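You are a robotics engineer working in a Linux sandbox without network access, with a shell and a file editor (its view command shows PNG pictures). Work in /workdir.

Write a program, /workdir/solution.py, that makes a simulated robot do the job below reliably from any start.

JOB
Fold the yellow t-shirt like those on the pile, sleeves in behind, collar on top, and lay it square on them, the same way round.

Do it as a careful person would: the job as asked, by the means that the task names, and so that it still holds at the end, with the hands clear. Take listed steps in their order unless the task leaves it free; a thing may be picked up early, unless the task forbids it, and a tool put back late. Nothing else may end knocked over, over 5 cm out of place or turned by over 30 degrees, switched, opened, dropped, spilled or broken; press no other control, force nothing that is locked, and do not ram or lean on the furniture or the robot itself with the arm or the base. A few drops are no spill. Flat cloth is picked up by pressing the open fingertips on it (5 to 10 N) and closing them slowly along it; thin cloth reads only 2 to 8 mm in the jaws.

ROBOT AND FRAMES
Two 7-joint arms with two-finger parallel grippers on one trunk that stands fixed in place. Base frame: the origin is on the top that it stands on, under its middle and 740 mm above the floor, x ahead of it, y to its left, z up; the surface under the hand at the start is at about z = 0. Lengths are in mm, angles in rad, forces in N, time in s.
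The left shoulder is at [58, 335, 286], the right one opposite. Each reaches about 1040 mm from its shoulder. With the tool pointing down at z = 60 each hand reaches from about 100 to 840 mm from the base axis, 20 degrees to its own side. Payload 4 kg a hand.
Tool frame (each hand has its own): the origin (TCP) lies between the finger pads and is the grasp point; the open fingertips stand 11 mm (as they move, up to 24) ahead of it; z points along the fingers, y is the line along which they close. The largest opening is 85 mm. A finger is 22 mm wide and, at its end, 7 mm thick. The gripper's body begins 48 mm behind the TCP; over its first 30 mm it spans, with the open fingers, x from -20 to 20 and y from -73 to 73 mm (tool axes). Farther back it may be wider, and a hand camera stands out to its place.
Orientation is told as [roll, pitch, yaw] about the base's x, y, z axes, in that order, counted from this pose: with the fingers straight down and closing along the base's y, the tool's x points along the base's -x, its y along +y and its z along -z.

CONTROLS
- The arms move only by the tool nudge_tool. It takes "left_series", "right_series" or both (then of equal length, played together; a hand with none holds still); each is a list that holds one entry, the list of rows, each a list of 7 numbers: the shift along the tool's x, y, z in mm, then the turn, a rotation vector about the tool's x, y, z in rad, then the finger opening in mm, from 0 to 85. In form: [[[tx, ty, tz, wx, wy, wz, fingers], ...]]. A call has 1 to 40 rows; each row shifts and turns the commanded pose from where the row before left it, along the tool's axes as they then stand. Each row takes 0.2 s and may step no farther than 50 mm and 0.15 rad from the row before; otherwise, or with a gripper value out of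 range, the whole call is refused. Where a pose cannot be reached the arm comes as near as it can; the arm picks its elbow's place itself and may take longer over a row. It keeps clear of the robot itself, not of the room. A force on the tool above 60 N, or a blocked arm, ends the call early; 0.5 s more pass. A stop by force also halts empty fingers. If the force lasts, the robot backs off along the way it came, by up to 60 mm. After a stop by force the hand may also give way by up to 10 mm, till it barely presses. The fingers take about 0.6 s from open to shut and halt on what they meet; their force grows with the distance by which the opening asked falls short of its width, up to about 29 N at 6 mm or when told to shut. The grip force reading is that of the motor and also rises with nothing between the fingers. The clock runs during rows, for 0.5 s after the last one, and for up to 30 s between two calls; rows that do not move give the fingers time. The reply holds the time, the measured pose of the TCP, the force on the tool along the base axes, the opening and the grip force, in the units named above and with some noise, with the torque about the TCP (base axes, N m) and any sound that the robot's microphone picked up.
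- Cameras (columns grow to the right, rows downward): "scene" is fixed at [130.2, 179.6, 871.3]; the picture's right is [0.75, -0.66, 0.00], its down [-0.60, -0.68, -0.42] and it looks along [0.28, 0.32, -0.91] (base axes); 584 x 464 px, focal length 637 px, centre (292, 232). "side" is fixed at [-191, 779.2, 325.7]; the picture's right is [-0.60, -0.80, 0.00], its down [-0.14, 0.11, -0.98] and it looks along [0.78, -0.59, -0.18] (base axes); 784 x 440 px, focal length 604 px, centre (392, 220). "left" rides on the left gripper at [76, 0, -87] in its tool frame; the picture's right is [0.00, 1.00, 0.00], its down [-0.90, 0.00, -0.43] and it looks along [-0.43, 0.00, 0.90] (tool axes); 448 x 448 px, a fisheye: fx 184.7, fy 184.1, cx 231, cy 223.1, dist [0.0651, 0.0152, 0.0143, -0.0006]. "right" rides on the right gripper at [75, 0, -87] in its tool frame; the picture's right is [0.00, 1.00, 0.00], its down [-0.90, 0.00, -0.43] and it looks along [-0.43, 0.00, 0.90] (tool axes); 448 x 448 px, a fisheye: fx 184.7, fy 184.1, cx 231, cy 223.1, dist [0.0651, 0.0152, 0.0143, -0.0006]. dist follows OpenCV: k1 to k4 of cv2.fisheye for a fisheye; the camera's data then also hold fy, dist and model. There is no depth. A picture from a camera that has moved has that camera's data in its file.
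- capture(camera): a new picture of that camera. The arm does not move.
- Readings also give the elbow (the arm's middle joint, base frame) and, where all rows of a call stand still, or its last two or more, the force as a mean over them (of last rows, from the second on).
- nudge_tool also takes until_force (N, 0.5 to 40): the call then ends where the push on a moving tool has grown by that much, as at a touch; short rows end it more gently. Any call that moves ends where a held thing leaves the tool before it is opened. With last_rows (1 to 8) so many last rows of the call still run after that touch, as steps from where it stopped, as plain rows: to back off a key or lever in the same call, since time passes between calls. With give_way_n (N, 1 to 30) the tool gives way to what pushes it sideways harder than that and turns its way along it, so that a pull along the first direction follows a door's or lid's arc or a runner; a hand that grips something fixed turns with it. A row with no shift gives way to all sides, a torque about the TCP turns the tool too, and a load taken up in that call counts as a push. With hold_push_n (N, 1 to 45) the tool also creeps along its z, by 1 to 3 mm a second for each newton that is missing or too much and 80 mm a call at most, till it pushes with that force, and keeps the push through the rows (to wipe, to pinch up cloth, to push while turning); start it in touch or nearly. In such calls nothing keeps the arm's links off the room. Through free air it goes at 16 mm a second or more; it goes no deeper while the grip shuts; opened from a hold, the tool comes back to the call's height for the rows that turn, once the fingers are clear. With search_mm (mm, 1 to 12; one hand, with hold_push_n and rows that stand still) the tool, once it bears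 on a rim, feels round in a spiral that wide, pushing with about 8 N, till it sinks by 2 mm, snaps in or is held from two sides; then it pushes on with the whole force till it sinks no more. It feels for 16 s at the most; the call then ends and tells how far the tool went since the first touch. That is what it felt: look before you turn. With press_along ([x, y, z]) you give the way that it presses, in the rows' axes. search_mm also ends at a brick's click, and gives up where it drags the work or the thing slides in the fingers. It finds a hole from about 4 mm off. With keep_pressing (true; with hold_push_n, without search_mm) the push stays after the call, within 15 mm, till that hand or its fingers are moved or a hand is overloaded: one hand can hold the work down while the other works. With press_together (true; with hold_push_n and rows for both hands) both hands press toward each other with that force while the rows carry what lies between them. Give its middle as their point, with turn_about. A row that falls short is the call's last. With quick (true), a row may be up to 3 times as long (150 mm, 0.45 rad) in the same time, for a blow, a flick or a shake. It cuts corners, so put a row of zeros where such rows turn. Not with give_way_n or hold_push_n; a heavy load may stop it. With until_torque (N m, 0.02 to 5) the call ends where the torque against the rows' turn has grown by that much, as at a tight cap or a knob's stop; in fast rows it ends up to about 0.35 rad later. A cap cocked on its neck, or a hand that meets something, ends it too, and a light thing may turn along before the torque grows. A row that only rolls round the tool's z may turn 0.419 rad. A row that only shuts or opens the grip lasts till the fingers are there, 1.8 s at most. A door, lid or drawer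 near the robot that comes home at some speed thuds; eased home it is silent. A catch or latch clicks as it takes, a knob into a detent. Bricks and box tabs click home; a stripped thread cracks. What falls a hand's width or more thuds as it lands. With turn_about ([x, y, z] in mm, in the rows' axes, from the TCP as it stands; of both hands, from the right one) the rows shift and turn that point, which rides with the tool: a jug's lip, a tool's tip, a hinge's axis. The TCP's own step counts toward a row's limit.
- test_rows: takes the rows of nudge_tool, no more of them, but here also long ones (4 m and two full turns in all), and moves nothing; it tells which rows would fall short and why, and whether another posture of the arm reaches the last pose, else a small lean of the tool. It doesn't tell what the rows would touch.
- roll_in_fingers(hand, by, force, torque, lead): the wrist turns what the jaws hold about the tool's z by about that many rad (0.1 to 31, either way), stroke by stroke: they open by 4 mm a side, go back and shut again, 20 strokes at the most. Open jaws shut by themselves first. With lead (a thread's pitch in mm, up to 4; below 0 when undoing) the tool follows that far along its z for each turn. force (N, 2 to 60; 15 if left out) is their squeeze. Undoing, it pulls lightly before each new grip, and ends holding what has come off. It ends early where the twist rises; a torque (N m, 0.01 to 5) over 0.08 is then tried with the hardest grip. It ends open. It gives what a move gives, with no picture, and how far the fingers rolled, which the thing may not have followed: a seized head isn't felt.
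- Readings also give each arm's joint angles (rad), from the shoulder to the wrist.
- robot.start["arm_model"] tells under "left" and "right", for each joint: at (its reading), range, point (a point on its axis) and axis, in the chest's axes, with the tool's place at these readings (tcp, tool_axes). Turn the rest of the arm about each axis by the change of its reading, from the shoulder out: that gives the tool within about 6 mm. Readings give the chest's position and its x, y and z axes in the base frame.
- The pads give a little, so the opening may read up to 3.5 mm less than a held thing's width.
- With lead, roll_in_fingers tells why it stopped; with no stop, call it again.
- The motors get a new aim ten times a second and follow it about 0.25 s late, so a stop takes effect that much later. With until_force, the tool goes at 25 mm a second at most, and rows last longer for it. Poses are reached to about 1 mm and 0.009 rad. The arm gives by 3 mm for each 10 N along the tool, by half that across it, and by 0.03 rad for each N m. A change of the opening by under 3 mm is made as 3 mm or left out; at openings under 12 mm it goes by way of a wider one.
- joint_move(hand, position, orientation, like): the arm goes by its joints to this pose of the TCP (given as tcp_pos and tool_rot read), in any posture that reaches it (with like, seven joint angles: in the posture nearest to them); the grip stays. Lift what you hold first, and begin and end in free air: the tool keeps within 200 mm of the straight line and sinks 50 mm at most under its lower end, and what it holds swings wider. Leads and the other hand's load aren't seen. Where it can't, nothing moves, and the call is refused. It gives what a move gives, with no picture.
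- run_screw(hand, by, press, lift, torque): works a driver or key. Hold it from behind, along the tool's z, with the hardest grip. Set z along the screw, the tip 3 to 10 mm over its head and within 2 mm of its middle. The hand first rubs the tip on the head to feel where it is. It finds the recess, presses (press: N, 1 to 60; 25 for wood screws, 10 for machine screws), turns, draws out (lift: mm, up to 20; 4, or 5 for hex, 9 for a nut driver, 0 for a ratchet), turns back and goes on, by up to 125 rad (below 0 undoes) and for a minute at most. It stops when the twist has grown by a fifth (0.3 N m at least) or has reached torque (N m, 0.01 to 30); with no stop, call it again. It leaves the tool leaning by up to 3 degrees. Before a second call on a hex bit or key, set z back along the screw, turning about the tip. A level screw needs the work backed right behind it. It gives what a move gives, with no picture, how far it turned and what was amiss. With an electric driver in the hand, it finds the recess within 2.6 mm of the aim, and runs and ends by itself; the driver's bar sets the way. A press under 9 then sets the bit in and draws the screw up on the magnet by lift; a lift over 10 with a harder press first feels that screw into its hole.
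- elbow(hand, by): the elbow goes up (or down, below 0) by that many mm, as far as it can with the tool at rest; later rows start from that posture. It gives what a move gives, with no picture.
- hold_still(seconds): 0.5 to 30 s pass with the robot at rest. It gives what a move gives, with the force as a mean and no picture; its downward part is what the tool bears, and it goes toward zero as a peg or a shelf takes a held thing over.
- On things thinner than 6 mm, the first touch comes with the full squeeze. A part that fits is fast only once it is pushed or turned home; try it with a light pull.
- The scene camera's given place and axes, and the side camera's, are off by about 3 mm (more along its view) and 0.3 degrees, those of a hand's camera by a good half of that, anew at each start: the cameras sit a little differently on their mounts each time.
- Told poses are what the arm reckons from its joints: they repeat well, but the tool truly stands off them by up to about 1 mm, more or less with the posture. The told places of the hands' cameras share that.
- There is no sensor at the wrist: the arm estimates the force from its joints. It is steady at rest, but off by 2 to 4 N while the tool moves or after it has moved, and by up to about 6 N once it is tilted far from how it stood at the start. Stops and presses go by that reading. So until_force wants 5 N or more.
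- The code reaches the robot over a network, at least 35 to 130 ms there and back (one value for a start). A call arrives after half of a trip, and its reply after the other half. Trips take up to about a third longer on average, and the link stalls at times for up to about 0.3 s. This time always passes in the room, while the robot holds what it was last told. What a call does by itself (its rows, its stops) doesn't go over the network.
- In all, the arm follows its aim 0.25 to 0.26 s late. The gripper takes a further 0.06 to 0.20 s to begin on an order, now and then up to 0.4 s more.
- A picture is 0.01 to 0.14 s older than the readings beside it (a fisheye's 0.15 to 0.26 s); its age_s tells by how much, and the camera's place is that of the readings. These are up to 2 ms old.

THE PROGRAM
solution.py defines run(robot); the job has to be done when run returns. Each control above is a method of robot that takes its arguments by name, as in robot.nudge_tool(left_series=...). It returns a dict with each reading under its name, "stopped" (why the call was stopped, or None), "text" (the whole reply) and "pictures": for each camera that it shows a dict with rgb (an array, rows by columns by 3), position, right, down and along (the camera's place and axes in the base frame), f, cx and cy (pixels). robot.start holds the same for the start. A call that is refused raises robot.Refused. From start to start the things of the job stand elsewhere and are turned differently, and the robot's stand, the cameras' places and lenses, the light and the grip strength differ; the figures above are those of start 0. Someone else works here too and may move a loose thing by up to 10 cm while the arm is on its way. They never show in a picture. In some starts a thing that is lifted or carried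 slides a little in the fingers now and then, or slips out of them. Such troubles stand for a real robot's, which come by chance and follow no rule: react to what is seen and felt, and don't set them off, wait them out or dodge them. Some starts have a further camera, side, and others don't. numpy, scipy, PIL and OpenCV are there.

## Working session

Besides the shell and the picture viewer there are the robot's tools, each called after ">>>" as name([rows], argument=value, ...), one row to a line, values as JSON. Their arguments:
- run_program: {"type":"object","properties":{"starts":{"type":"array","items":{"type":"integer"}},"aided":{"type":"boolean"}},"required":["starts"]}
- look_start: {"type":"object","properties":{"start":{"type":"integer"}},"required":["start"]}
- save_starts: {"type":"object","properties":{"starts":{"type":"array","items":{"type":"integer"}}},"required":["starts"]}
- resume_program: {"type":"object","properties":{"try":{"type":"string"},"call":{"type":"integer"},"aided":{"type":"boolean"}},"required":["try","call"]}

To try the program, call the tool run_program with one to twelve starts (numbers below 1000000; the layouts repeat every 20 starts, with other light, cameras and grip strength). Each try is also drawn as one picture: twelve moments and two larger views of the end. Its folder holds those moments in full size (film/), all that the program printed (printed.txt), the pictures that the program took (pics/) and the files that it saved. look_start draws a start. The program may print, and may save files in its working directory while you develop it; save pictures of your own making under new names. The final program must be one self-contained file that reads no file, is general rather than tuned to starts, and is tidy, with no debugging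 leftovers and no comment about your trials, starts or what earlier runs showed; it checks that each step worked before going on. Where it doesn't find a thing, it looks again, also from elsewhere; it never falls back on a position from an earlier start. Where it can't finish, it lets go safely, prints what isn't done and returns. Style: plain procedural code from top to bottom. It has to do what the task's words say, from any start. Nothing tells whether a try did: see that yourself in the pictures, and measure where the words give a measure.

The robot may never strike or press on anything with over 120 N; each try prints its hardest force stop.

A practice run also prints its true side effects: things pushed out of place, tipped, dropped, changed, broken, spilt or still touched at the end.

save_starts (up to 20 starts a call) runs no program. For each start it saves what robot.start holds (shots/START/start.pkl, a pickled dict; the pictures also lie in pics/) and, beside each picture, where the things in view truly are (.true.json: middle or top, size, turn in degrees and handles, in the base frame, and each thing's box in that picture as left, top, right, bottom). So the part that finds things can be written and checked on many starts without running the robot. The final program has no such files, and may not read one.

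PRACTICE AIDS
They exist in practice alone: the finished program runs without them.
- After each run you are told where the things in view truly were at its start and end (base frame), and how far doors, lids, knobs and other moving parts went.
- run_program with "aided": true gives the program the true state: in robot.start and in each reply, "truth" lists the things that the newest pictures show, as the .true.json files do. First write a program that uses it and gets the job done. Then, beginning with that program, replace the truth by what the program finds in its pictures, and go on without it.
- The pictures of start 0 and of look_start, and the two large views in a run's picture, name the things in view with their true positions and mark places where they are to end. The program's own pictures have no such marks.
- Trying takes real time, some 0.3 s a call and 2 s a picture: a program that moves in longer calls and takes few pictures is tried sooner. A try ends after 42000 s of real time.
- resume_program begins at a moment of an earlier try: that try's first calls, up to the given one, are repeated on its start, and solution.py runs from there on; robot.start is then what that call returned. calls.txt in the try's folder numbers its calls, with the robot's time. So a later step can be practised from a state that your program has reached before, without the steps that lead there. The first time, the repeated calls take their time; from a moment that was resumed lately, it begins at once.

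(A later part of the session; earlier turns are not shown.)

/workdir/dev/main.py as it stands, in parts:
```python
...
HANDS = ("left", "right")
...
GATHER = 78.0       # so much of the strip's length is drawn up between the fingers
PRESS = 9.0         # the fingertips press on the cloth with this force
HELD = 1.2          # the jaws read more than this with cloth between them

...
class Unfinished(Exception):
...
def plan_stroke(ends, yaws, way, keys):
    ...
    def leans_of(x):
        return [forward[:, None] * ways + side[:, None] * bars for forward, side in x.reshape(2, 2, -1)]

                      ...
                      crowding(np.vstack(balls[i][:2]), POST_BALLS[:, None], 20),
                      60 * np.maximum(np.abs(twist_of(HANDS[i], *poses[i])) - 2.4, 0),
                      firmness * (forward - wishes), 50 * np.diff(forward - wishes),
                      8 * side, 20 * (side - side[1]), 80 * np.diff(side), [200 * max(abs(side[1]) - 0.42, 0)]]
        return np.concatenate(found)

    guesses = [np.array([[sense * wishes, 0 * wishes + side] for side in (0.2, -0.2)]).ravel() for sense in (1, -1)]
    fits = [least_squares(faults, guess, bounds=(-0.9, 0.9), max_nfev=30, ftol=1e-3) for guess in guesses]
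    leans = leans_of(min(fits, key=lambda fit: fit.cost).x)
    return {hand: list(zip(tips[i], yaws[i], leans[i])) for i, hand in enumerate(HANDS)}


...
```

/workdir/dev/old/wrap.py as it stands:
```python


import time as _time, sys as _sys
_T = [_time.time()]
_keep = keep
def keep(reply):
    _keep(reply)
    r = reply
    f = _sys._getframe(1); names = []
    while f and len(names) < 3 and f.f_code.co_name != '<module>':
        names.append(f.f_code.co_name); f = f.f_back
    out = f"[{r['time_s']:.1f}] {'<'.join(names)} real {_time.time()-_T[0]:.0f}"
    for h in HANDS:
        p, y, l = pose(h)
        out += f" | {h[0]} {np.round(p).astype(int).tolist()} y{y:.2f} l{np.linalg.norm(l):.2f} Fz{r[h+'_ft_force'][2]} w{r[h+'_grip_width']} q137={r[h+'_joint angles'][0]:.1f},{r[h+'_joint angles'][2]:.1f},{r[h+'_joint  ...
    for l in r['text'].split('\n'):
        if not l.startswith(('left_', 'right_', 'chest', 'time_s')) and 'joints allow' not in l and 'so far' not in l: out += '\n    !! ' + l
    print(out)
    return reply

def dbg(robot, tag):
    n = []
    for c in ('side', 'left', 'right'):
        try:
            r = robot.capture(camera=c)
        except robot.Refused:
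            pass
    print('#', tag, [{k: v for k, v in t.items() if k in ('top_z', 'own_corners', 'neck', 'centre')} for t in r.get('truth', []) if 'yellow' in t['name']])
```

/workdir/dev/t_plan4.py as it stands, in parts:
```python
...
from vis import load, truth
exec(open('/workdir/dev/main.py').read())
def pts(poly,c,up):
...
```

```bash
cd /workdir; python dev/final.py f24.png $(ls runs | grep '^024_'); python dev/final.py f23.png $(ls runs | grep '^023_'); python dev/t_lean.py 021 022 023 024; cat dev/t_replay.py; cat dev/wrap.py
```

```text
024_start312 L+0 R+6 T+5 B+0  169x183 f0.87 a-1
024_start313 L+8 R-8 T+6 B+7  162x191 f0.86 a3
024_start314 L+4 R+8 T+3 B+3  175x184 f0.86 a1
024_start315 L+2 R-13 T+7 B-4  152x181 f0.90 a0
024_start316 L+11 R-1 T-9 B+19  173x189 f0.84 a4
024_start317 L+13 R-8 T+3 B+3  168x184 f0.89 a-0
024_start318 L-0 R-3 T+6 B+1  160x184 f0.89 a0
024_start319 L+14 R-7 T+4 B+5  169x186 f0.85 a5
024_start322 L+21 R-10 T+8 B+2  174x189 f0.82 a6
024_start324 L+8 R-2 T+7 B-2  169x184 f0.83 a2
024_start331 L-1 R-4 T+5 B+1  158x184 f0.89 a0
024_start334 L+11 R+6 T+5 B+1  180x184 f0.85 a-1
023_start300 L+6 R-9 T+3 B+11  160x192 f0.85 a5
023_start301 L+10 R-2 T-5 B+9  171x183 f0.87 a3
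023_start302 L+14 R-4 T-7 B+11  173x182 f0.85 a3
023_start303 L+2 R-2 T+4 B-2  163x180 f0.88 a3
023_start304 L-0 R-5 T+0 B-0  158x178 f0.89 a0
023_start305 L+5 R+2 T-4 B+3  170x177 f0.88 a1
023_start306 L+8 R-10 T+7 B+0  161x185 f0.87 a3
023_start307 L+3 R-7 T-2 B+6  160x182 f0.88 a1
023_start308 L-1 R-2 T-2 B+11  160x187 f0.90 a0
023_start309 L+6 R-1 T-3 B+13  168x189 f0.85 a3
023_start310 L-3 R-1 T-3 B+9  160x184 f0.89 a0
023_start311 L+6 R+3 T+6 B-3  172x180 f0.85 a-0
48
left tip y coef [ 8.6  1.9 87. ] +- [2.  2.2 0.7] sd 5.4 -> 4.5 mean 87.8
right tip y coef [ 3.9  4.3 88.3] +- [1.7 1.8 0.6] sd 4.3 -> 3.8 mean 89.1
left fold y coef [  9.8   3.8 -91.6] +- [2.3 2.4 0.8] sd 6.2 -> 5.1 mean -90.5
right fold y coef [  6.1   4.4 -88.7] +- [2.1 2.3 0.7] sd 5.4 -> 4.8 mean -87.8
collar x coef [ 3.7 -2.9 -0.1] +- [3.2 3.4 1.1] sd 7.3 -> 7.1 mean -0.2
fold x coef [-1.8 -3.7 -0.2] +- [1.5 1.6 0.5] sd 3.6 -> 3.3 mean -0.8
tip diff coef [ 3.6 -1.1] +- [1.1 0.5] sd 3.6 -> 3.2 mean -1.3
fold diff coef [ 2.3 -2.6] +- [1.2 0.5] sd 3.6 -> 3.5 mean -2.7
[[-0.22, -0.06], [-0.41, 0.03], [-0.4, 0.06], [0.39, 0.31], [0.33, 0.31], [0.33, 0.17], [0.36, 0.34], [-0.28, 0.04], [0.27, -0.04], [-0.38, 0.07], [-0.34, 0.0], [0.28, 0.51], [0.25, 0.2], [0.31, 0.46], [0.35, -0.62], [0.35, 0.35], [-0.44, -0.01], [-0.17, 0.23], [0.39, 0.26], [-0.29, 0.19]]
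import sys, re; sys.path.insert(0,'/workdir/dev')
src=open('/workdir/dev/t_plan4.py').read()
exec(src[:src.index('for i in map')])
def replay(run):
    n=int(run.split('start')[1]); s=load(n%20); read_arms(s)
    import os
    f=f'/workdir/runs/{run}/log.txt'; log=open(f if os.path.exists(f) else f'/workdir/runs/{run}/printed.txt').read()
    m=re.findall(r'# look_at_shirt origin \[(.*?)\] up (\S+)',log)[-1]; o=flat(np.array(m[0].split(),float)); up=toward(np.radians(float(m[1])))
    m=re.findall(r'# look_at_pile middle \[(.*?)\] dir (\S+)',log)[-1]; pu=toward(np.radians(float(m[1])+90))
    pile=dict(middle=flat(np.array(m[0].split(),float)),up=pu,right=np.cross(pu,UP),width=166,length=178,top=39)
    state["near"], state["far"] = HANDS if o[1] > 0 else HANDS[::-1]
    return measure_shirt(pts(outline(73,73),o+178*up,up),up),pile
def gaps(st):
    T={h:[np.array(c) for c in zip(*st[h])] for h in HANDS}; B=[arm_balls(h,*T[h]) for h in HANDS]
    g=lambda a,b:(np.linalg.norm(a[:,None,:,:3]-b[None,:,:,:3],axis=-1)-a[:,None,:,3]-b[None,:,:,3]).min((0,1))
    return np.minimum(np.minimum(g(B[0][1],B[1][1]),g(B[0][0],B[1][1])),g(B[1][0],B[0][1]))
if __name__=='__main__':
  for run in sys.argv[1:]:
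    strip,pile=replay(run); st=plan_drape(strip,pile); G=gaps(st)
    for k in range(1,8): print(k,*[f'{h[0]} {st[h][k][0].round()} lean {st[h][k][2][:2].round(2)} reach {reach_margin(h,st[h][k][0],st[h][k][2]):.0f} wrist {wrist_and_elbow(h,st[h][k][0],st[h][k][2])[0].round()}' for h in HANDS],'gap',G[k].round())


import time as _time, sys as _sys, os as _os, json as _json
_T = [_time.time()]
def _out(*a):
    with open('log.txt', 'a') as f:
        print(*a, file=f)
_keep = keep
def _names(n=3, d=2):
    f = _sys._getframe(d); names = []
    while f and len(names) < n and f.f_code.co_name != '<module>':
        if not f.f_code.co_name.startswith('_'): names.append(f.f_code.co_name)
        f = f.f_back
    return '<'.join(names)
def keep(reply):
    _keep(reply)
    r = reply
    out = f"[{r['time_s']:.1f}] {_names()} real {_time.time()-_T[0]:.0f}"
    for h in HANDS:
        p, y, l = pose(h)
        out += f" | {h[0]} {np.round(p).astype(int).tolist()} y{y:.2f} l{np.linalg.norm(l):.2f} Fz{r[h+'_ft_force'][2]} w{r[h+'_grip_width']} q137={r[h+'_joint angles'][0]:.1f},{r[h+'_joint angles'][2]:.1f},{r[h+'_joint angles'][6]:.1f}"
    for l in r['text'].split('\n'):
        if l.strip() and not l.startswith(('left_', 'right_', 'chest', 'time_s')) and 'joints allow' not in l and 'so far' not in l: out += f"\n    !! [{r['time_s']:.0f}] " + l
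    _out(out)
    return reply

def _side(robot):
    for cam in ('side', 'scene'):
        try:
            r = robot.capture(camera=cam)
            if 'truth' in r: _out('T', _json.dumps(r['truth'], default=str))
            return
        except robot.Refused:
            pass

def _log(name, show, after=None):
    inner = globals()[name]
    def _w(*a, **k):
        r = inner(*a, **k)
        _out('#', name, show(r, *a))
        if after: after(a[0])
        return r
    globals()[name] = _w

def _shirt(s, *a):
    L = s['length']; m = [20, L / 2 - 10, L - 50]
    return 'origin %s up %.1f len %.0f L %s R %s' % (s['origin'][:2].round(), np.degrees(heading(s['up'])), L, rim(s['y'], -s['x'], m).round(), rim(s['y'], s['x'], m).round()) + ' max %.0f %.0f' % (-s['x'].min(), s['x'].max())
def _pile(p, *a):
    if p: state['_pile'] = p
    return p and 'middle %s dir %.1f size %.0f %.0f top %.0f' % (p['middle'][:2].round(), np.degrees(heading(p['up'])) - 90, p['width'], p['length'], p['top'])
def _corners(robot):
    _side(robot)
    p = state['_pile']
    for sx, sy in ((-1, 1), (1, -1), (1, 1)):
        look_over(robot, state['far'], p['middle'] + 82 * sx * p['right'] + 88 * sy * p['up'], 330)
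    r = robot.capture(camera='scene')
    if 'truth' in r: _out('T', _json.dumps(r['truth'], default=str))
_log('look_at_shirt', _shirt)
_log('look_at_pile', _pile)
_log('glimpse_pile', _pile)
_log('has_moved', lambda r, *a: r)
_log('choose_shift', lambda r, *a: r)
_log('take_hold', lambda r, *a: (r, [state['reading'][h + '_grip_width'] for h in HANDS]))
_log('follow', lambda r, *a: (r, list(a[2])[-1], [state['reading'][h + '_grip_width'] for h in HANDS]), _side)
_log('inspect', lambda r, *a: r.round(), _corners)
_run = run
def run(robot):
    _out('# cwd', _os.getcwd(), list(robot.start['pictures']))
    _pick(robot)
    _run(robot)

def _shifted(t, d):
    t = dict(t)
    for k in ('points', 'origin', 'middle'):
        if k in t: t[k] = t[k] + d
    return t

def _patch(name, make):
    globals()[name] = make(globals()[name])

def _pick(robot):
    global INSET
    n = int(_os.getcwd().split('start')[-1])
    test = _TESTS.get(n, '')
    _out('# PAR', test)
    count = {}
    def nth(k):
        count[k] = count.get(k, 0) + 1
        return count[k]
    for kv in test.split():
        if '=' in kv: globals()[kv.split('=')[0]] = float(kv.split('=')[1])
    if test == 'shirt':
        def make(f):
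            def _w(robot, stroke, shirt, opening, watch):
                k = nth('h')
                return f(robot, stroke, _shifted(shirt, np.array([25., 20, 0]) * (-1) ** (k // 2)) if k in (1, 3, 5) else shirt, opening, watch)
            return _w
        _patch('take_hold', make)
    if test.startswith('pile'):
        def make(f):
            def _w(*a):
                p = f(*a)
                return _shifted(p, 60 * (state['along'] if test == 'pile1' else -p['up'])) if nth('p') == 2 else p
            return _w
        _patch('look_at_pile', make)
    if test.startswith('slip'):
        stage = test[4]
        def make(f):
            def _w(robot, stroke, keys, *a, **k):
                keys = list(keys); tuck = len(stroke['left']) == 13
                hit = {'1': lambda: tuck and keys[0] == 3 and nth('a') == 1, '2': lambda: tuck and keys[0] == 3 and nth('b') == 2,
                       '5': lambda: tuck and keys[0] == 2 and nth('e') == 1,
                       '3': lambda: not tuck and keys[0] == 3, '4': lambda: not tuck and keys[0] == 2 and nth('d') == 1}[stage]()
                if not hit: return f(robot, stroke, keys, *a, **k)
                cut = 3 if stage == '3' else 1
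                f(robot, stroke, keys[:cut], *a, **k)
                keep(robot.nudge_tool(**{state['near' if n % 2 else 'far'] + '_series': [[[0] * 6 + [25]] * 4 + [[0] * 7] * 4]}))
                _out('# slip made')
                return f(robot, stroke, keys[cut:], *a, **k) if stage in '123' else holding()
            return _w
        _patch('follow', make)

_TESTS = {**{n: 'INSET=26' for n in (201, 203, 205, 207, 212, 231)}, **{n: 'GATHER=84 INSET=29' for n in (202, 206, 208, 216, 219, 234)}}
```

View /workdir/pics/f24.png

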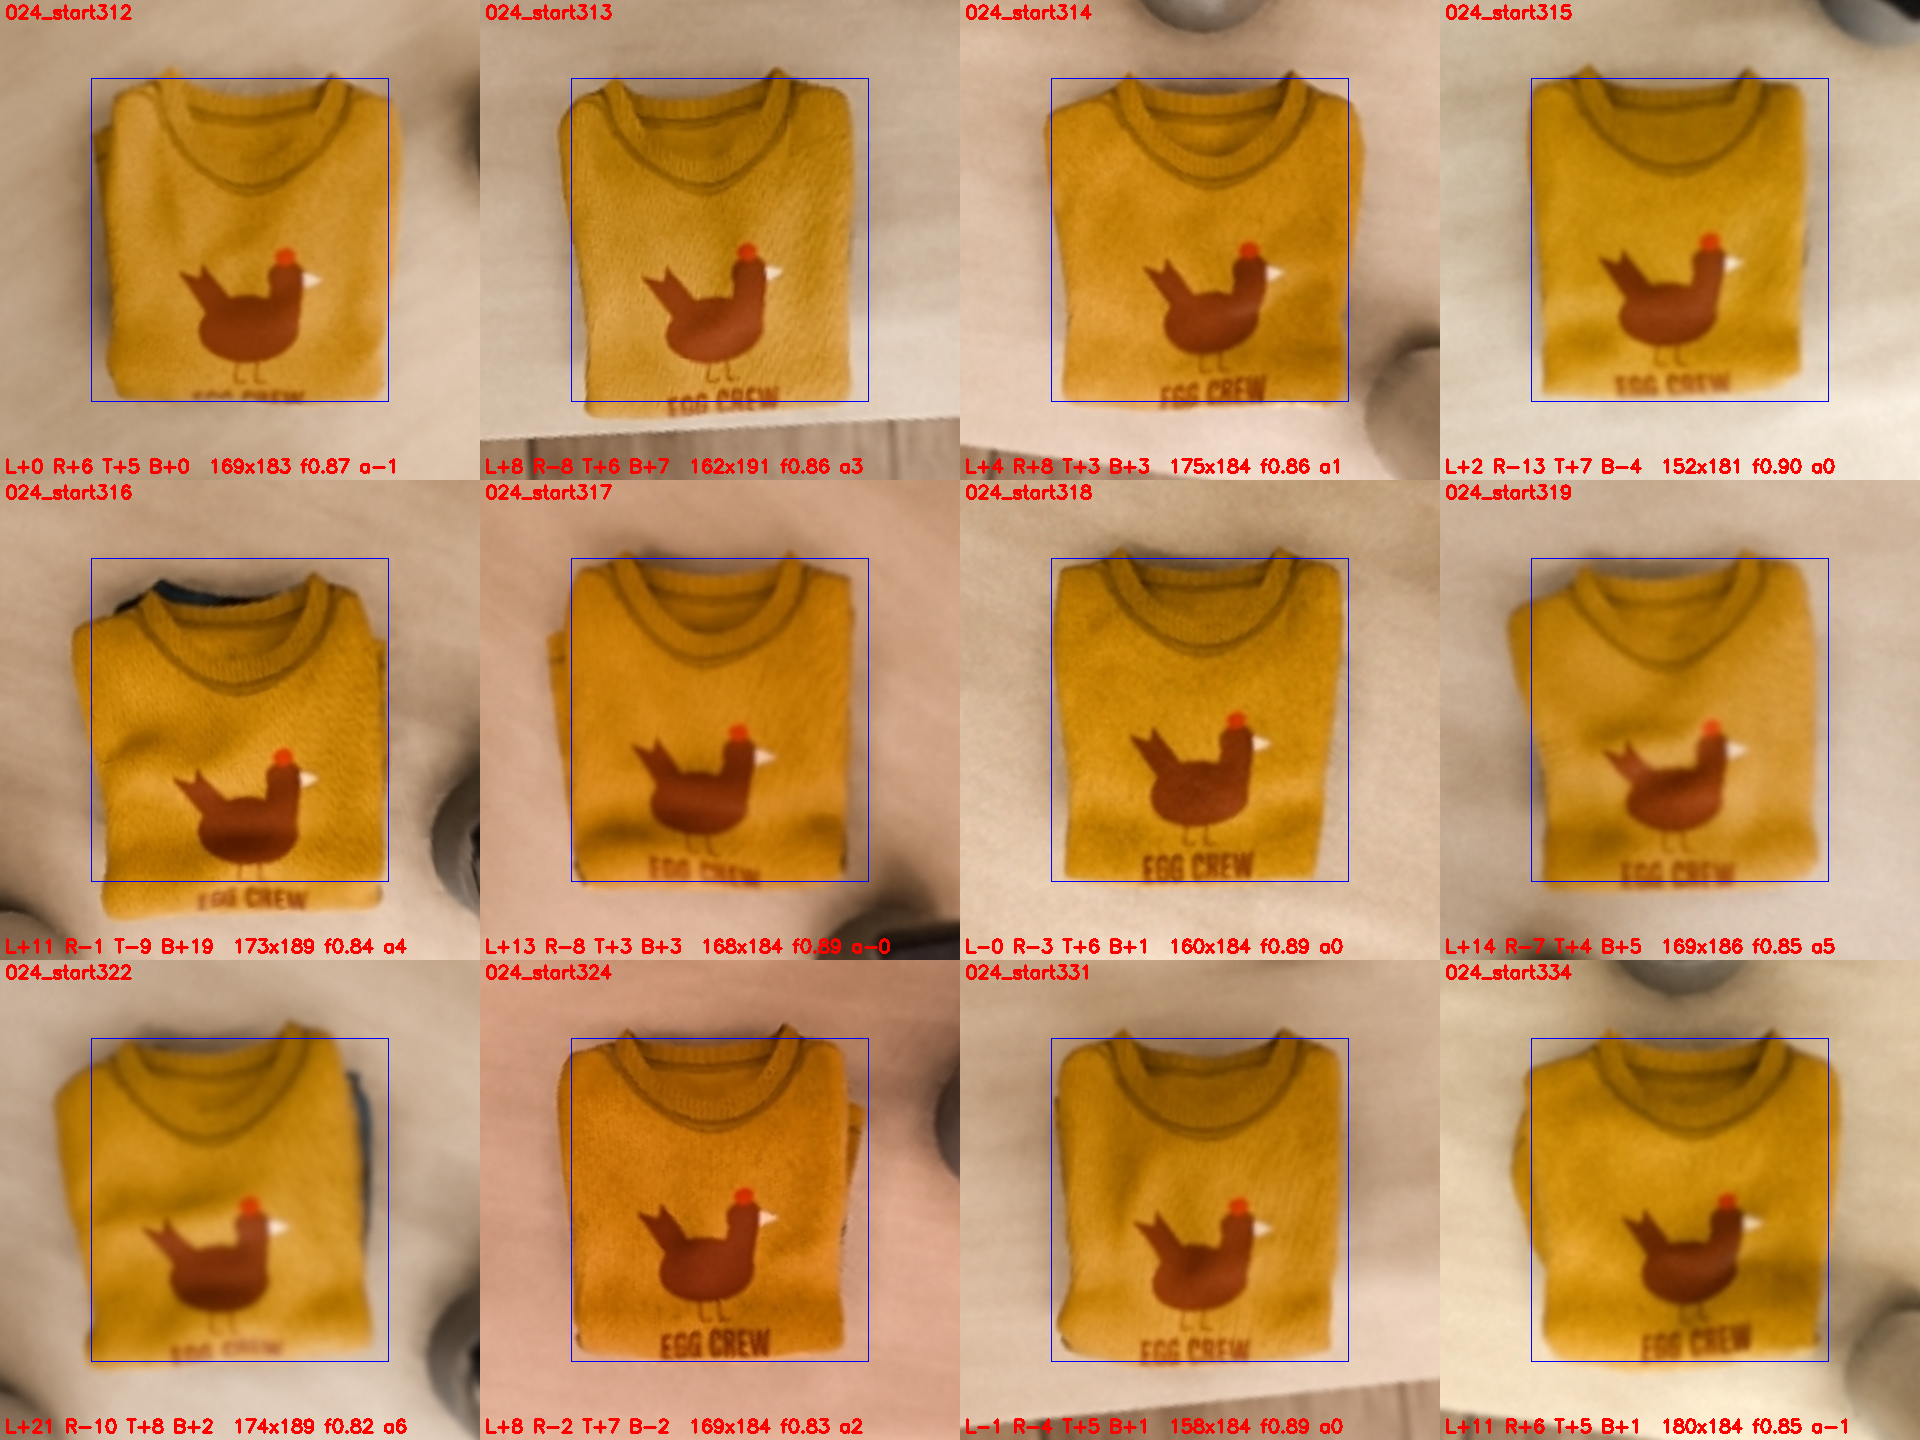

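View /workdir/pics/f23.png

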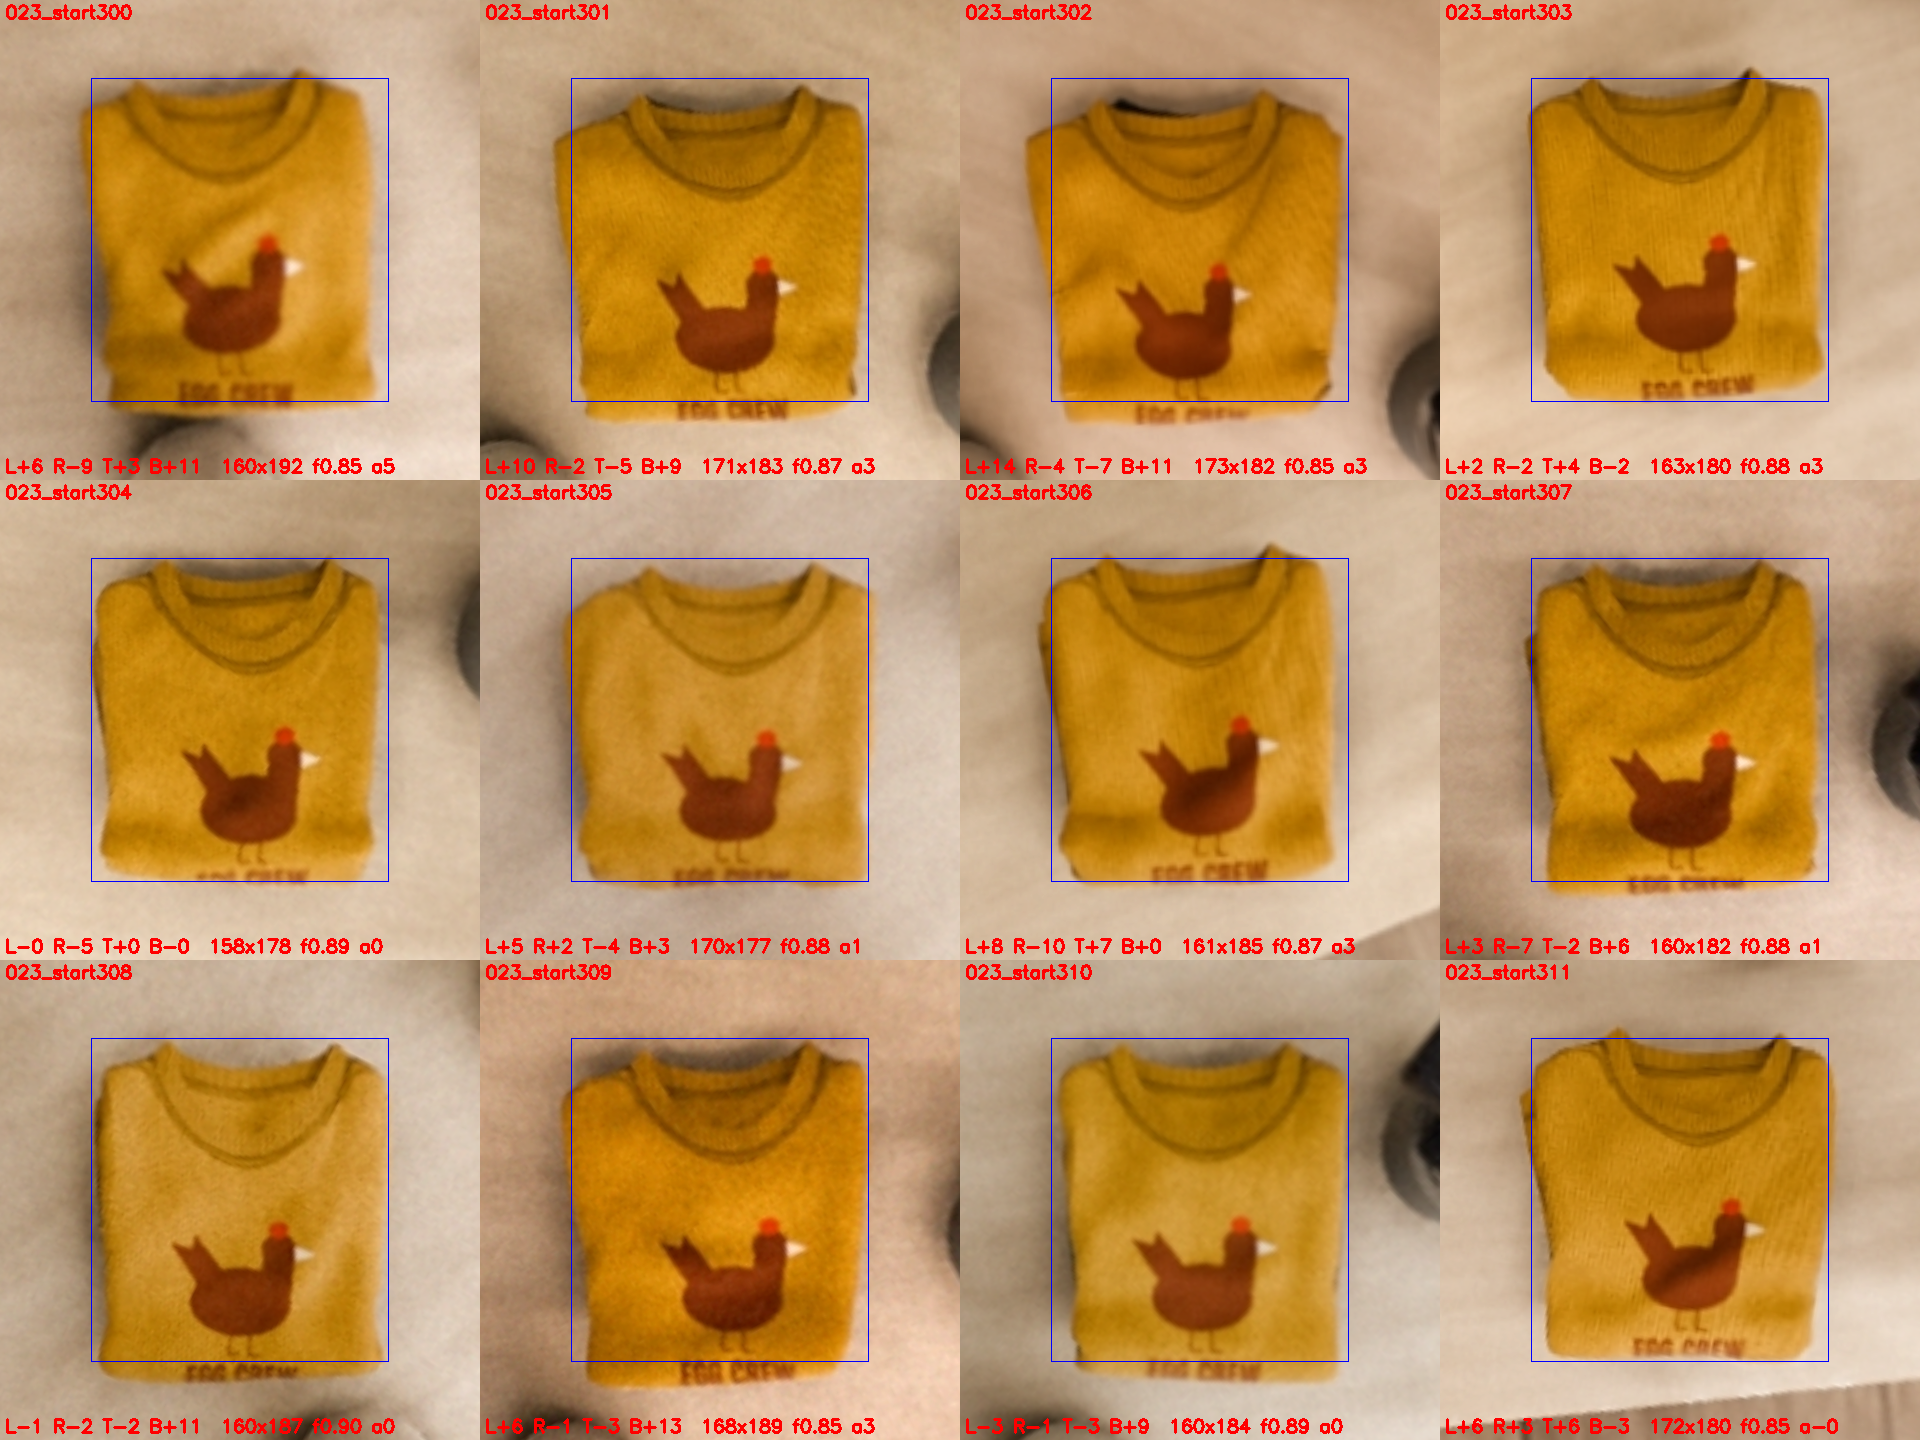

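```bash
cd /workdir; python - <<'E'
s=open('dev/main.py').read()
s=s.replace('''PRESS = 9.0         # the fingertips press on the cloth with this force
''','''WRAP = 11.0         # held cloth is drawn on by this much for each rad that the fingers lean against the stroke
PRESS = 9.0         # the fingertips press on the cloth with this force
''')
old='''    leans = leans_of(min(fits, key=lambda fit: fit.cost).x)
    return {hand: list(zip(tips[i], yaws[i], leans[i])) for i, hand in enumerate(HANDS)}
'''
new='''    best = min(fits, key=lambda fit: fit.cost).x
    shifts = [WRAP * (forward - forward[1] - wishes)[:, None] * ways for forward, _ in best.reshape(2, 2, -1)]
    return {hand: list(zip(tips[i] + shifts[i], yaws[i], leans_of(best)[i])) for i, hand in enumerate(HANDS)}
'''
assert old in s
s=s.replace(old,new)
open('dev/main.py','w').write(s)
E
cat dev/t_all.py; cat dev/t_plan5.py; cat dev/t_plan4.py | head -40
```

```text
import sys,os,time; sys.path.insert(0,'/workdir/dev')
os.environ['OMP_NUM_THREADS']=os.environ['OPENBLAS_NUM_THREADS']='1'
__name__='x'
exec(open('/workdir/dev/t_replay.py').read())
__name__='__main__'
exec(os.environ.get('P',''))
import glob
def halves(r): return np.concatenate([r,(r[:-1]+r[1:])/2])
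def one(run):
    strip,pile=replay(run); t=time.process_time(); st=plan_drape(strip,pile); t=time.process_time()-t
    T={h:[halves(np.array(c)) for c in zip(*st[h])] for h in HANDS}; B=[arm_balls(h,*T[h]) for h in HANDS]
    g=lambda a,b:(np.linalg.norm(a[:,None,:,:3]-b[None,:,:,:3],axis=-1)-a[:,None,:,3]-b[None,:,:,3]).min()
    o=f"{int(run.split('start')[1])%20:2d} {t:4.1f}s hands {g(B[0][0],B[1][0]):3.0f} arms {min(g(B[0][1],B[1][1]),g(B[0][0],B[1][1]),g(B[1][0],B[0][1])):3.0f}"
    for h in (state['near'],state['far']):
        i=HANDS.index(h); L=np.array([p[2] for p in st[h]]); w=wrist_and_elbow(h,np.array([p[0] for p in st[h]]),L)[0]-state[h]['shoulder']
        o+=f" | pinch {np.linalg.norm(L[1]):.2f} hang fw {L[11]@-pile['up']:5.2f} sd {abs(L[11]@pile['right']):.2f} end fw {L[17]@-pile['up']:5.2f} sd {abs(L[17]@pile['right']):.2f} reach {reach_margin(h,T[h][0],T[h][2]).min():3.0f} post {g(np.vstack(B[i][:2]),POST_BALLS[:,None]):3.0f} dl {np.linalg.norm(np.diff(L,axis=0),axis=1).max():.2f} db {np.abs(wrap(np.diff(heading(w.T)))).max():.2f}"
    return o
runs={}
for d in sorted(glob.glob('/workdir/runs/01[2-5]_*')+glob.glob('/workdir/runs/02[0-9]_*')):
    n=int(d.split('start')[1])
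    if n not in (148,159,146,145) and os.path.exists(d+'/log.txt'): runs[n%20]=os.path.basename(d)
from multiprocessing import Pool
with Pool(4) as P:
    for o in P.map(one,[runs[k] for k in sorted(runs) if not sys.argv[1:] or str(k) in sys.argv[1:]]): print(o)
import sys; sys.path.insert(0,'/workdir/dev')
src=open('/workdir/dev/t_plan4.py').read()
exec(src[:src.index('for i in map')])
def gaps(st):
    T={h:[np.array(c) for c in zip(*st[h])] for h in HANDS}; B=[arm_balls(h,*T[h]) for h in HANDS]
    g=lambda a,b:(np.linalg.norm(a[:,None,:,:3]-b[None,:,:,:3],axis=-1)-a[:,None,:,3]-b[None,:,:,3]).min((0,1))
    return np.minimum(np.minimum(g(B[0][1],B[1][1]),g(B[0][0],B[1][1])),g(B[1][0],B[0][1]))
def rch(st): return '/'.join('%.0f'%min(reach_margin(h,p[0],p[2]) for p in st[h][1:-1]) for h in (state['near'],state['far']))
def ml(st): return '/'.join('%.2f'%max(np.linalg.norm(p[2]) for p in st[h]) for h in (state['near'],state['far']))
def one(i):
    s=load(i); read_arms(s); T=truth(i)
    sh=T['yellow t-shirt']; c=flat(sh['centre']); sign=np.sign(c[1])
    state["near"], state["far"] = HANDS if sign > 0 else HANDS[::-1]
    A,Bp=unit((1, sign, 0)), unit((1, -sign, 0)); state['along']=table_direction([s['pictures'][n] for n in ('scene',*HANDS)],c)
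    up=unit(flat(sh['neck'])-c)
    p=T.get('folded blue t-shirt') or dict(centre=[111,145,30],yaw=143)
    pu=toward(np.radians(p['yaw']+90)); pile=dict(middle=flat(p['centre']),up=pu,right=np.cross(pu,UP),width=166,length=178,top=38)
    P=pts(outline(300,300),c,up); shirt=measure_shirt(P,collar_direction(P))
    state["feet"] = [np.zeros(3), *(flat(state[hand]["shoulder"]) for hand in HANDS)]
    across = np.vstack([*state["feet"], shirt["points"]]) @ np.cross(UP, state["along"])
    state["table"] = (min(across.min(), across[:3].min() - LINK_RADIUS), max(across.max(), across[:3].max() + LINK_RADIUS))
    half=73; cr=half-UNROLL; log=''; goal=None
    for _ in range(3):
        side=min((-1,1), key=lambda side: side * shirt["right"] @ state["along"]); out=side*shirt['right']; ends=crease_ends(shirt,side*cr)
        goal=goal or choose_spot(ends,out,2*half-UNROLL,cr+133,pile); spot,turn=goal[0],wrap(goal[1]-heading(out)); shift=choose_shift(shirt,ends,out,spot,turn,pile)
        if shift is None: break
        log+=f' shift {shift@A:.0f},{shift@Bp:.0f}'; c=c+shift; shirt=measure_shirt(pts(outline(300,300),c,up),up)
    o=f"{i:2d} {'A' if sign>0 else 'B'} spot {spot@A:.0f},{spot@Bp:.0f} turn {np.degrees(turn):3.0f}"
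    way,bar=turned(out,turn),turned(ends[0]-ends[1],turn)/2
    pl=np.array([spot+sh_*bar+12*way for sh_ in np.linspace(-1,1,15)]); off=pl-pile['middle']
    o+=' pilegap %.0f room %.0f'%(np.hypot(np.maximum(np.abs(off @ pile["right"]) - pile["width"] / 2, 0),np.maximum(np.abs(off @ pile["up"]) - pile["length"] / 2, 0)).min(), room_margin(np.vstack([pl,pl-(cr+133)*way]),pile).min())
    st=plan_tuck(ends,out,213-cr,spot,turn); o+=f' | t1 gap {gaps(st).min():.0f} reach {rch(st)}'
    up=turned(up,turn); c=spot+6*turned(out,turn)+turned(c-ends.mean(0),turn)
    shirt=measure_shirt(pts(outline(*((cr,300) if side<0 else (300,cr))),c,up),up); out=-side*shirt['right']; ends=crease_ends(shirt,-side*half)
    st=plan_tuck(ends,out,213-half,ends.mean(0)+8*out,0.0); o+=f' | t2 gap {gaps(st).min():.0f} reach {rch(st)}'
    strip=measure_shirt(pts(outline(half,half),c+20*out,up),up)
    st=plan_drape(strip,pile); G=gaps(st); near=state['near']
    d=np.linalg.norm(flat(st['left'][1][0]+st['right'][1][0])/2-flat(state[near]['shoulder']))
    o+=f' | dist {d:.0f} gaps {G[:5].min():.0f} {G[5:11].min():.0f} {G[11:].min():.0f} reach {rch(st)} lean {ml(st)}'+log
    return o
if __name__=='__main__':
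    from multiprocessing import Pool
    with Pool(4) as P:
        for o in P.map(one,list(map(int,sys.argv[1:] or range(20)))): print(o)
import sys, time; sys.path.insert(0,'/workdir/dev')
import numpy as np
from vis import load, truth
exec(open('/workdir/dev/main.py').read())
def pts(poly,c,up):
    g=np.zeros((600,600),np.uint8); cv2.fillPoly(g,[np.array(poly).astype(np.int32)+300],1); yy,xx=np.nonzero(g[::2,::2]); x=xx*2-300.; y=yy*2-300.
    return c+np.outer(x,np.cross(up,UP))+np.outer(y,up)
H=np.array([(133,-178),(133,25),(170,8),(213,80),(133,132),(47,174),(25,164),(0,162)])
def outline(l,r):
    a=H.copy(); a[:,0]=np.minimum(a[:,0],r); b=H[::-1].copy(); b[:,0]=-np.minimum(b[:,0],l)
    for p,e in((a,r),(b,l)):
        if e<133: p[(np.abs(p[:,0])==e)&(p[:,1]>0),1]=174-(e-47)*0.49
    return np.vstack([a,b])
def report(tag,st,verbose=False):
    T={h:[np.array(c) for c in zip(*st[h])] for h in HANDS}; B=[arm_balls(h,*T[h]) for h in HANDS]
    gap=lambda a,b:(np.linalg.norm(a[:,None,:,:3]-b[None,:,:,:3],axis=-1)-a[:,None,:,3]-b[None,:,:,3]).min()
    s=f'  {tag}: hands {gap(B[0][0],B[1][0]):.0f} arms {gap(B[0][1],B[1][1]):.0f}'
    for h in (state['near'],state['far']):
        i=HANDS.index(h); bar=np.array([unit(a-b) for a,b in zip(T[state['near']][0],T[state['far']][0])]); side=np.sum(T[h][2]*bar,1)
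        way=np.cross(bar,UP); way*=np.sign((T[h][0][-2]-T[h][0][-5])@way[-2]); fw=np.sum(T[h][2]*way,1)
        tw=[abs(twist_of(h,*p)) for p in st[h]]
        s+=f' | reach {reach_margin(h,T[h][0],T[h][2]).min():.0f} arm {gap(B[i][0],np.vstack([*B[1-i][1:],B[i][2]])):.0f} post {gap(np.vstack(B[i][:2]),POST_BALLS[:,None]):.0f} side {side[1]:.2f}>{side[-2]:.2f} fw {fw[-2]:.2f} tw {max(tw):.1f}'
    print(s)
for i in map(int,sys.argv[1:] or range(20)):
    s=load(i); read_arms(s); T=truth(i)
    sh=T['yellow t-shirt']; c=flat(sh['centre']); sign=np.sign(c[1])
    state["near"], state["far"] = HANDS if sign > 0 else HANDS[::-1]
    A,Bp=unit((1, sign, 0)), unit((1, -sign, 0)); state['along']=table_direction([s['pictures'][n] for n in ('scene',*HANDS)],c)
    up=unit(flat(sh['neck'])-c)
    p=T.get('folded blue t-shirt') or dict(centre=[111,145,30],yaw=143)
    pu=toward(np.radians(p['yaw']+90)); pile=dict(middle=flat(p['centre']),up=pu,right=np.cross(pu,UP),width=163,length=176,top=40)
    P=pts(outline(300,300),c,up); shirt=measure_shirt(P,collar_direction(P))
    state["feet"] = [np.zeros(3), *(flat(state[hand]["shoulder"]) for hand in HANDS)]
    across = np.vstack([*state["feet"], shirt["points"]]) @ np.cross(UP, state["along"])
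    state["table"] = (min(across.min(), across[:3].min() - LINK_RADIUS), max(across.max(), across[:3].max() + LINK_RADIUS))
    half=72.5; cr=half-UNROLL; log=''; goal=None
    for _ in range(3):
        side=min((-1,1), key=lambda side: side * shirt["right"] @ state["along"]); out=side*shirt['right']; ends=crease_ends(shirt,side*cr)
        goal=goal or choose_spot(ends,out,2*half-UNROLL,cr+133,pile); spot,turn=goal[0],wrap(goal[1]-heading(out)); shift=choose_shift(shirt,ends,out,spot,turn,pile)
        if shift is None: break
```

```bash
cd /workdir; time python dev/t_all.py; time python dev/t_plan5.py
```

```text
 0  9.7s hands  10 arms  48 | pinch 0.42 hang fw -0.15 sd 0.42 end fw -0.22 sd 0.54 reach  23 post 243 dl 0.12 db 0.12 | pinch 0.17 hang fw -0.10 sd 0.17 end fw -0.06 sd 0.18 reach  84 post  22 dl 0.17 db 0.16
 1 10.7s hands  10 arms  68 | pinch 0.26 hang fw -0.21 sd 0.25 end fw -0.41 sd 0.18 reach  26 post 174 dl 0.11 db 0.15 | pinch 0.31 hang fw -0.05 sd 0.29 end fw  0.03 sd 0.23 reach 110 post  22 dl 0.13 db 0.24
 2  9.9s hands  10 arms  82 | pinch 0.26 hang fw -0.20 sd 0.24 end fw -0.40 sd 0.15 reach  26 post 167 dl 0.11 db 0.16 | pinch 0.32 hang fw -0.05 sd 0.30 end fw  0.06 sd 0.23 reach 120 post  22 dl 0.13 db 0.24
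 3  7.5s hands  10 arms  88 | pinch 0.28 hang fw  0.04 sd 0.27 end fw  0.39 sd 0.28 reach  20 post 216 dl 0.15 db 0.16 | pinch 0.30 hang fw -0.03 sd 0.30 end fw  0.31 sd 0.30 reach 112 post  69 dl 0.15 db 0.22
 4  9.5s hands  10 arms  46 | pinch 0.38 hang fw -0.03 sd 0.39 end fw  0.33 sd 0.40 reach  22 post 207 dl 0.15 db 0.18 | pinch 0.20 hang fw  0.06 sd 0.19 end fw  0.31 sd 0.19 reach  20 post  20 dl 0.15 db 0.14
 5  8.5s hands  10 arms  45 | pinch 0.28 hang fw  0.01 sd 0.28 end fw  0.33 sd 0.29 reach  20 post 237 dl 0.15 db 0.18 | pinch 0.30 hang fw -0.05 sd 0.29 end fw  0.17 sd 0.29 reach  73 post  27 dl 0.14 db 0.10
 6  6.4s hands  10 arms  62 | pinch 0.27 hang fw  0.00 sd 0.27 end fw  0.36 sd 0.28 reach  31 post 150 dl 0.15 db 0.26 | pinch 0.31 hang fw -0.00 sd 0.31 end fw  0.34 sd 0.31 reach  45 post  69 dl 0.15 db 0.30
 7  8.2s hands  10 arms  66 | pinch 0.42 hang fw -0.20 sd 0.40 end fw -0.28 sd 0.40 reach  25 post 166 dl 0.12 db 0.16 | pinch 0.17 hang fw -0.05 sd 0.16 end fw  0.04 sd 0.05 reach  95 post  21 dl 0.13 db 0.21
 8  6.7s hands  10 arms  48 | pinch 0.35 hang fw -0.01 sd 0.34 end fw  0.27 sd 0.40 reach  19 post 226 dl 0.15 db 0.18 | pinch 0.24 hang fw -0.10 sd 0.23 end fw -0.04 sd 0.21 reach 110 post  30 dl 0.15 db 0.12
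 9  8.6s hands  10 arms  70 | pinch 0.42 hang fw -0.20 sd 0.41 end fw -0.38 sd 0.43 reach  26 post 189 dl 0.11 db 0.14 | pinch 0.16 hang fw -0.05 sd 0.15 end fw  0.07 sd 0.05 reach  90 post  21 dl 0.13 db 0.20
10 12.8s hands  10 arms  46 | pinch 0.43 hang fw -0.20 sd 0.43 end fw -0.34 sd 0.46 reach  26 post 170 dl 0.11 db 0.19 | pinch 0.16 hang fw -0.06 sd 0.14 end fw  0.00 sd 0.01 reach  67 post  20 dl 0.13 db 0.17
11 14.5s hands  10 arms  58 | pinch 0.43 hang fw -0.03 sd 0.44 end fw  0.28 sd 0.44 reach  60 post 116 dl 0.14 db 0.25 | pinch 0.16 hang fw  0.08 sd 0.14 end fw  0.51 sd 0.09 reach  19 post  53 dl 0.16 db 0.33
12 11.5s hands  10 arms  46 | pinch 0.35 hang fw -0.02 sd 0.35 end fw  0.25 sd 0.39 reach  20 post 214 dl 0.14 db 0.18 | pinch 0.23 hang fw -0.04 sd 0.23 end fw  0.20 sd 0.21 reach  94 post  20 dl 0.14 db 0.12
13 12.5s hands  10 arms  60 | pinch 0.34 hang fw -0.00 sd 0.34 end fw  0.31 sd 0.35 reach  93 post 174 dl 0.15 db 0.20 | pinch 0.25 hang fw  0.05 sd 0.24 end fw  0.46 sd 0.22 reach  20 post  78 dl 0.16 db 0.31
14 13.0s hands  10 arms  81 | pinch 0.31 hang fw -0.00 sd 0.30 end fw  0.35 sd 0.28 reach 118 post  70 dl 0.15 db 0.29 | pinch 0.28 hang fw  0.09 sd 0.29 end fw -0.62 sd 0.18 reach  27 post  12 dl 0.19 db 0.53
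15  9.8s hands  10 arms  61 | pinch 0.30 hang fw  0.00 sd 0.30 end fw  0.35 sd 0.31 reach  34 post 170 dl 0.15 db 0.23 | pinch 0.28 hang fw -0.00 sd 0.28 end fw  0.35 sd 0.28 reach  20 post  25 dl 0.15 db 0.24
16  9.7s hands  10 arms  53 | pinch 0.26 hang fw -0.22 sd 0.25 end fw -0.44 sd 0.15 reach  27 post 163 dl 0.11 db 0.17 | pinch 0.32 hang fw -0.06 sd 0.30 end fw -0.01 sd 0.21 reach  97 post  22 dl 0.13 db 0.25
17  9.2s hands  10 arms  84 | pinch 0.14 hang fw -0.14 sd 0.13 end fw -0.17 sd 0.02 reach  23 post 127 dl 0.12 db 0.19 | pinch 0.42 hang fw  0.00 sd 0.40 end fw  0.23 sd 0.37 reach  39 post  20 dl 0.14 db 0.22
18  5.1s hands  10 arms  79 | pinch 0.29 hang fw  0.03 sd 0.29 end fw  0.39 sd 0.29 reach 108 post 238 dl 0.15 db 0.15 | pinch 0.29 hang fw -0.03 sd 0.29 end fw  0.26 sd 0.27 reach  20 post  41 dl 0.15 db 0.12
19  6.9s hands  10 arms  73 | pinch 0.32 hang fw -0.18 sd 0.31 end fw -0.29 sd 0.32 reach  25 post 236 dl 0.12 db 0.08 | pinch 0.26 hang fw -0.03 sd 0.24 end fw  0.19 sd 0.21 reach 114 post  20 dl 0.14 db 0.20
 0 A spot 431,86 turn -25 pilegap 106 room 30 | t1 gap 152 reach 23/24 | t2 gap 240 reach 66/22 | dist 378 gaps 45 67 48 reach 23/63 lean 0.61/0.28 shift -62,51
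 1 A spot 423,90 turn -25 pilegap 103 room 23 | t1 gap 114 reach 22/24 | t2 gap 237 reach 54/23 | dist 373 gaps 61 94 119 reach 26/97 lean 0.55/0.30 shift -11,147
 2 A spot 433,86 turn -10 pilegap 108 room 26 | t1 gap 199 reach 23/22 | t2 gap 240 reach 66/22 | dist 378 gaps 63 107 121 reach 25/86 lean 0.43/0.42 shift -17,130
 3 B spot 438,68 turn  15 pilegap 30 room 10 | t1 gap 201 reach 23/23 | t2 gap 243 reach 62/23 | dist 369 gaps 48 87 156 reach 20/80 lean 0.48/0.43 shift -57,0
 4 B spot 427,86 turn  20 pilegap 130 room 24 | t1 gap 161 reach 22/23 | t2 gap 238 reach 60/22 | dist 376 gaps 59 84 100 reach 20/20 lean 0.54/0.36
 5 A spot 414,122 turn -15 pilegap 67 room 29 | t1 gap 141 reach 21/23 | t2 gap 230 reach 58/23 | dist 391 gaps 88 99 46 reach 20/103 lean 0.46/0.34 shift -34,45
 6 B spot 433,83 turn  15 pilegap 88 room 28 | t1 gap 178 reach 23/23 | t2 gap 240 reach 67/22 | dist 379 gaps 59 109 161 reach 28/47 lean 0.45/0.46
 7 A spot 430,91 turn -25 pilegap 151 room 30 | t1 gap 123 reach 22/24 | t2 gap 239 reach 63/23 | dist 380 gaps 45 75 97 reach 25/62 lean 0.55/0.18 shift -40,175
 8 A spot 431,90 turn -10 pilegap 82 room 29 | t1 gap 188 reach 22/22 | t2 gap 239 reach 62/23 | dist 379 gaps 60 63 49 reach 19/81 lean 0.46/0.29 shift -40,40
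 9 A spot 415,111 turn -25 pilegap 117 room 23 | t1 gap 76 reach 21/24 | t2 gap 231 reach 51/23 | dist 382 gaps 64 90 72 reach 26/81 lean 0.64/0.17 shift -51,175
10 A spot 431,92 turn   0 pilegap 173 room 26 | t1 gap 182 reach 22/21 | t2 gap 239 reach 67/23 | dist 382 gaps 45 73 68 reach 25/61 lean 0.64/0.17 shift -28,74
11 B spot 433,84 turn  10 pilegap 208 room 30 | t1 gap 192 reach 23/22 | t2 gap 240 reach 69/22 | dist 380 gaps 45 92 159 reach 58/21 lean 0.52/0.52 shift 96,17
12 A spot 424,90 turn  -5 pilegap 107 room 31 | t1 gap 173 reach 22/21 | t2 gap 237 reach 55/22 | dist 374 gaps 64 75 46 reach 20/86 lean 0.46/0.30 shift -23,113
13 B spot 425,90 turn  20 pilegap 147 room 24 | t1 gap 148 reach 22/23 | t2 gap 238 reach 63/22 | dist 379 gaps 49 87 159 reach 104/20 lean 0.58/0.30 shift 23,-11
14 B spot 424,97 turn  25 pilegap 316 room 24 | t1 gap 110 reach 22/24 | t2 gap 236 reach 60/22 | dist 382 gaps 75 118 134 reach 102/27 lean 0.37/0.69 shift 215,23
15 B spot 436,84 turn  15 pilegap 115 room 22 | t1 gap 183 reach 23/23 | t2 gap 241 reach 68/23 | dist 380 gaps 58 96 165 reach 30/21 lean 0.47/0.45
16 A spot 448,71 turn -25 pilegap 130 room 29 | t1 gap 216 reach 23/24 | t2 gap 246 reach 84/22 | dist 380 gaps 45 83 122 reach 27/79 lean 0.56/0.32 shift -6,164
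17 A spot 422,93 turn -10 pilegap 98 room 29 | t1 gap 175 reach 22/22 | t2 gap 237 reach 58/22 | dist 376 gaps 70 120 127 reach 23/38 lean 0.28/0.43 shift -23,79
18 B spot 430,86 turn  20 pilegap 82 room 29 | t1 gap 166 reach 23/23 | t2 gap 239 reach 68/22 | dist 380 gaps 48 55 87 reach 109/20 lean 0.49/0.36 shift -57,-23
19 A spot 449,68 turn -25 pilegap 61 room 28 | t1 gap 214 reach 23/24 | t2 gap 246 reach 84/22 | dist 379 gaps 45 78 71 reach 25/64 lean 0.53/0.28 shift -40,96
real	1m39.667s
user	3m11.416s
sys	0m0.149s

real	5m17.320s
user	10m22.840s
sys	0m0.723s
```

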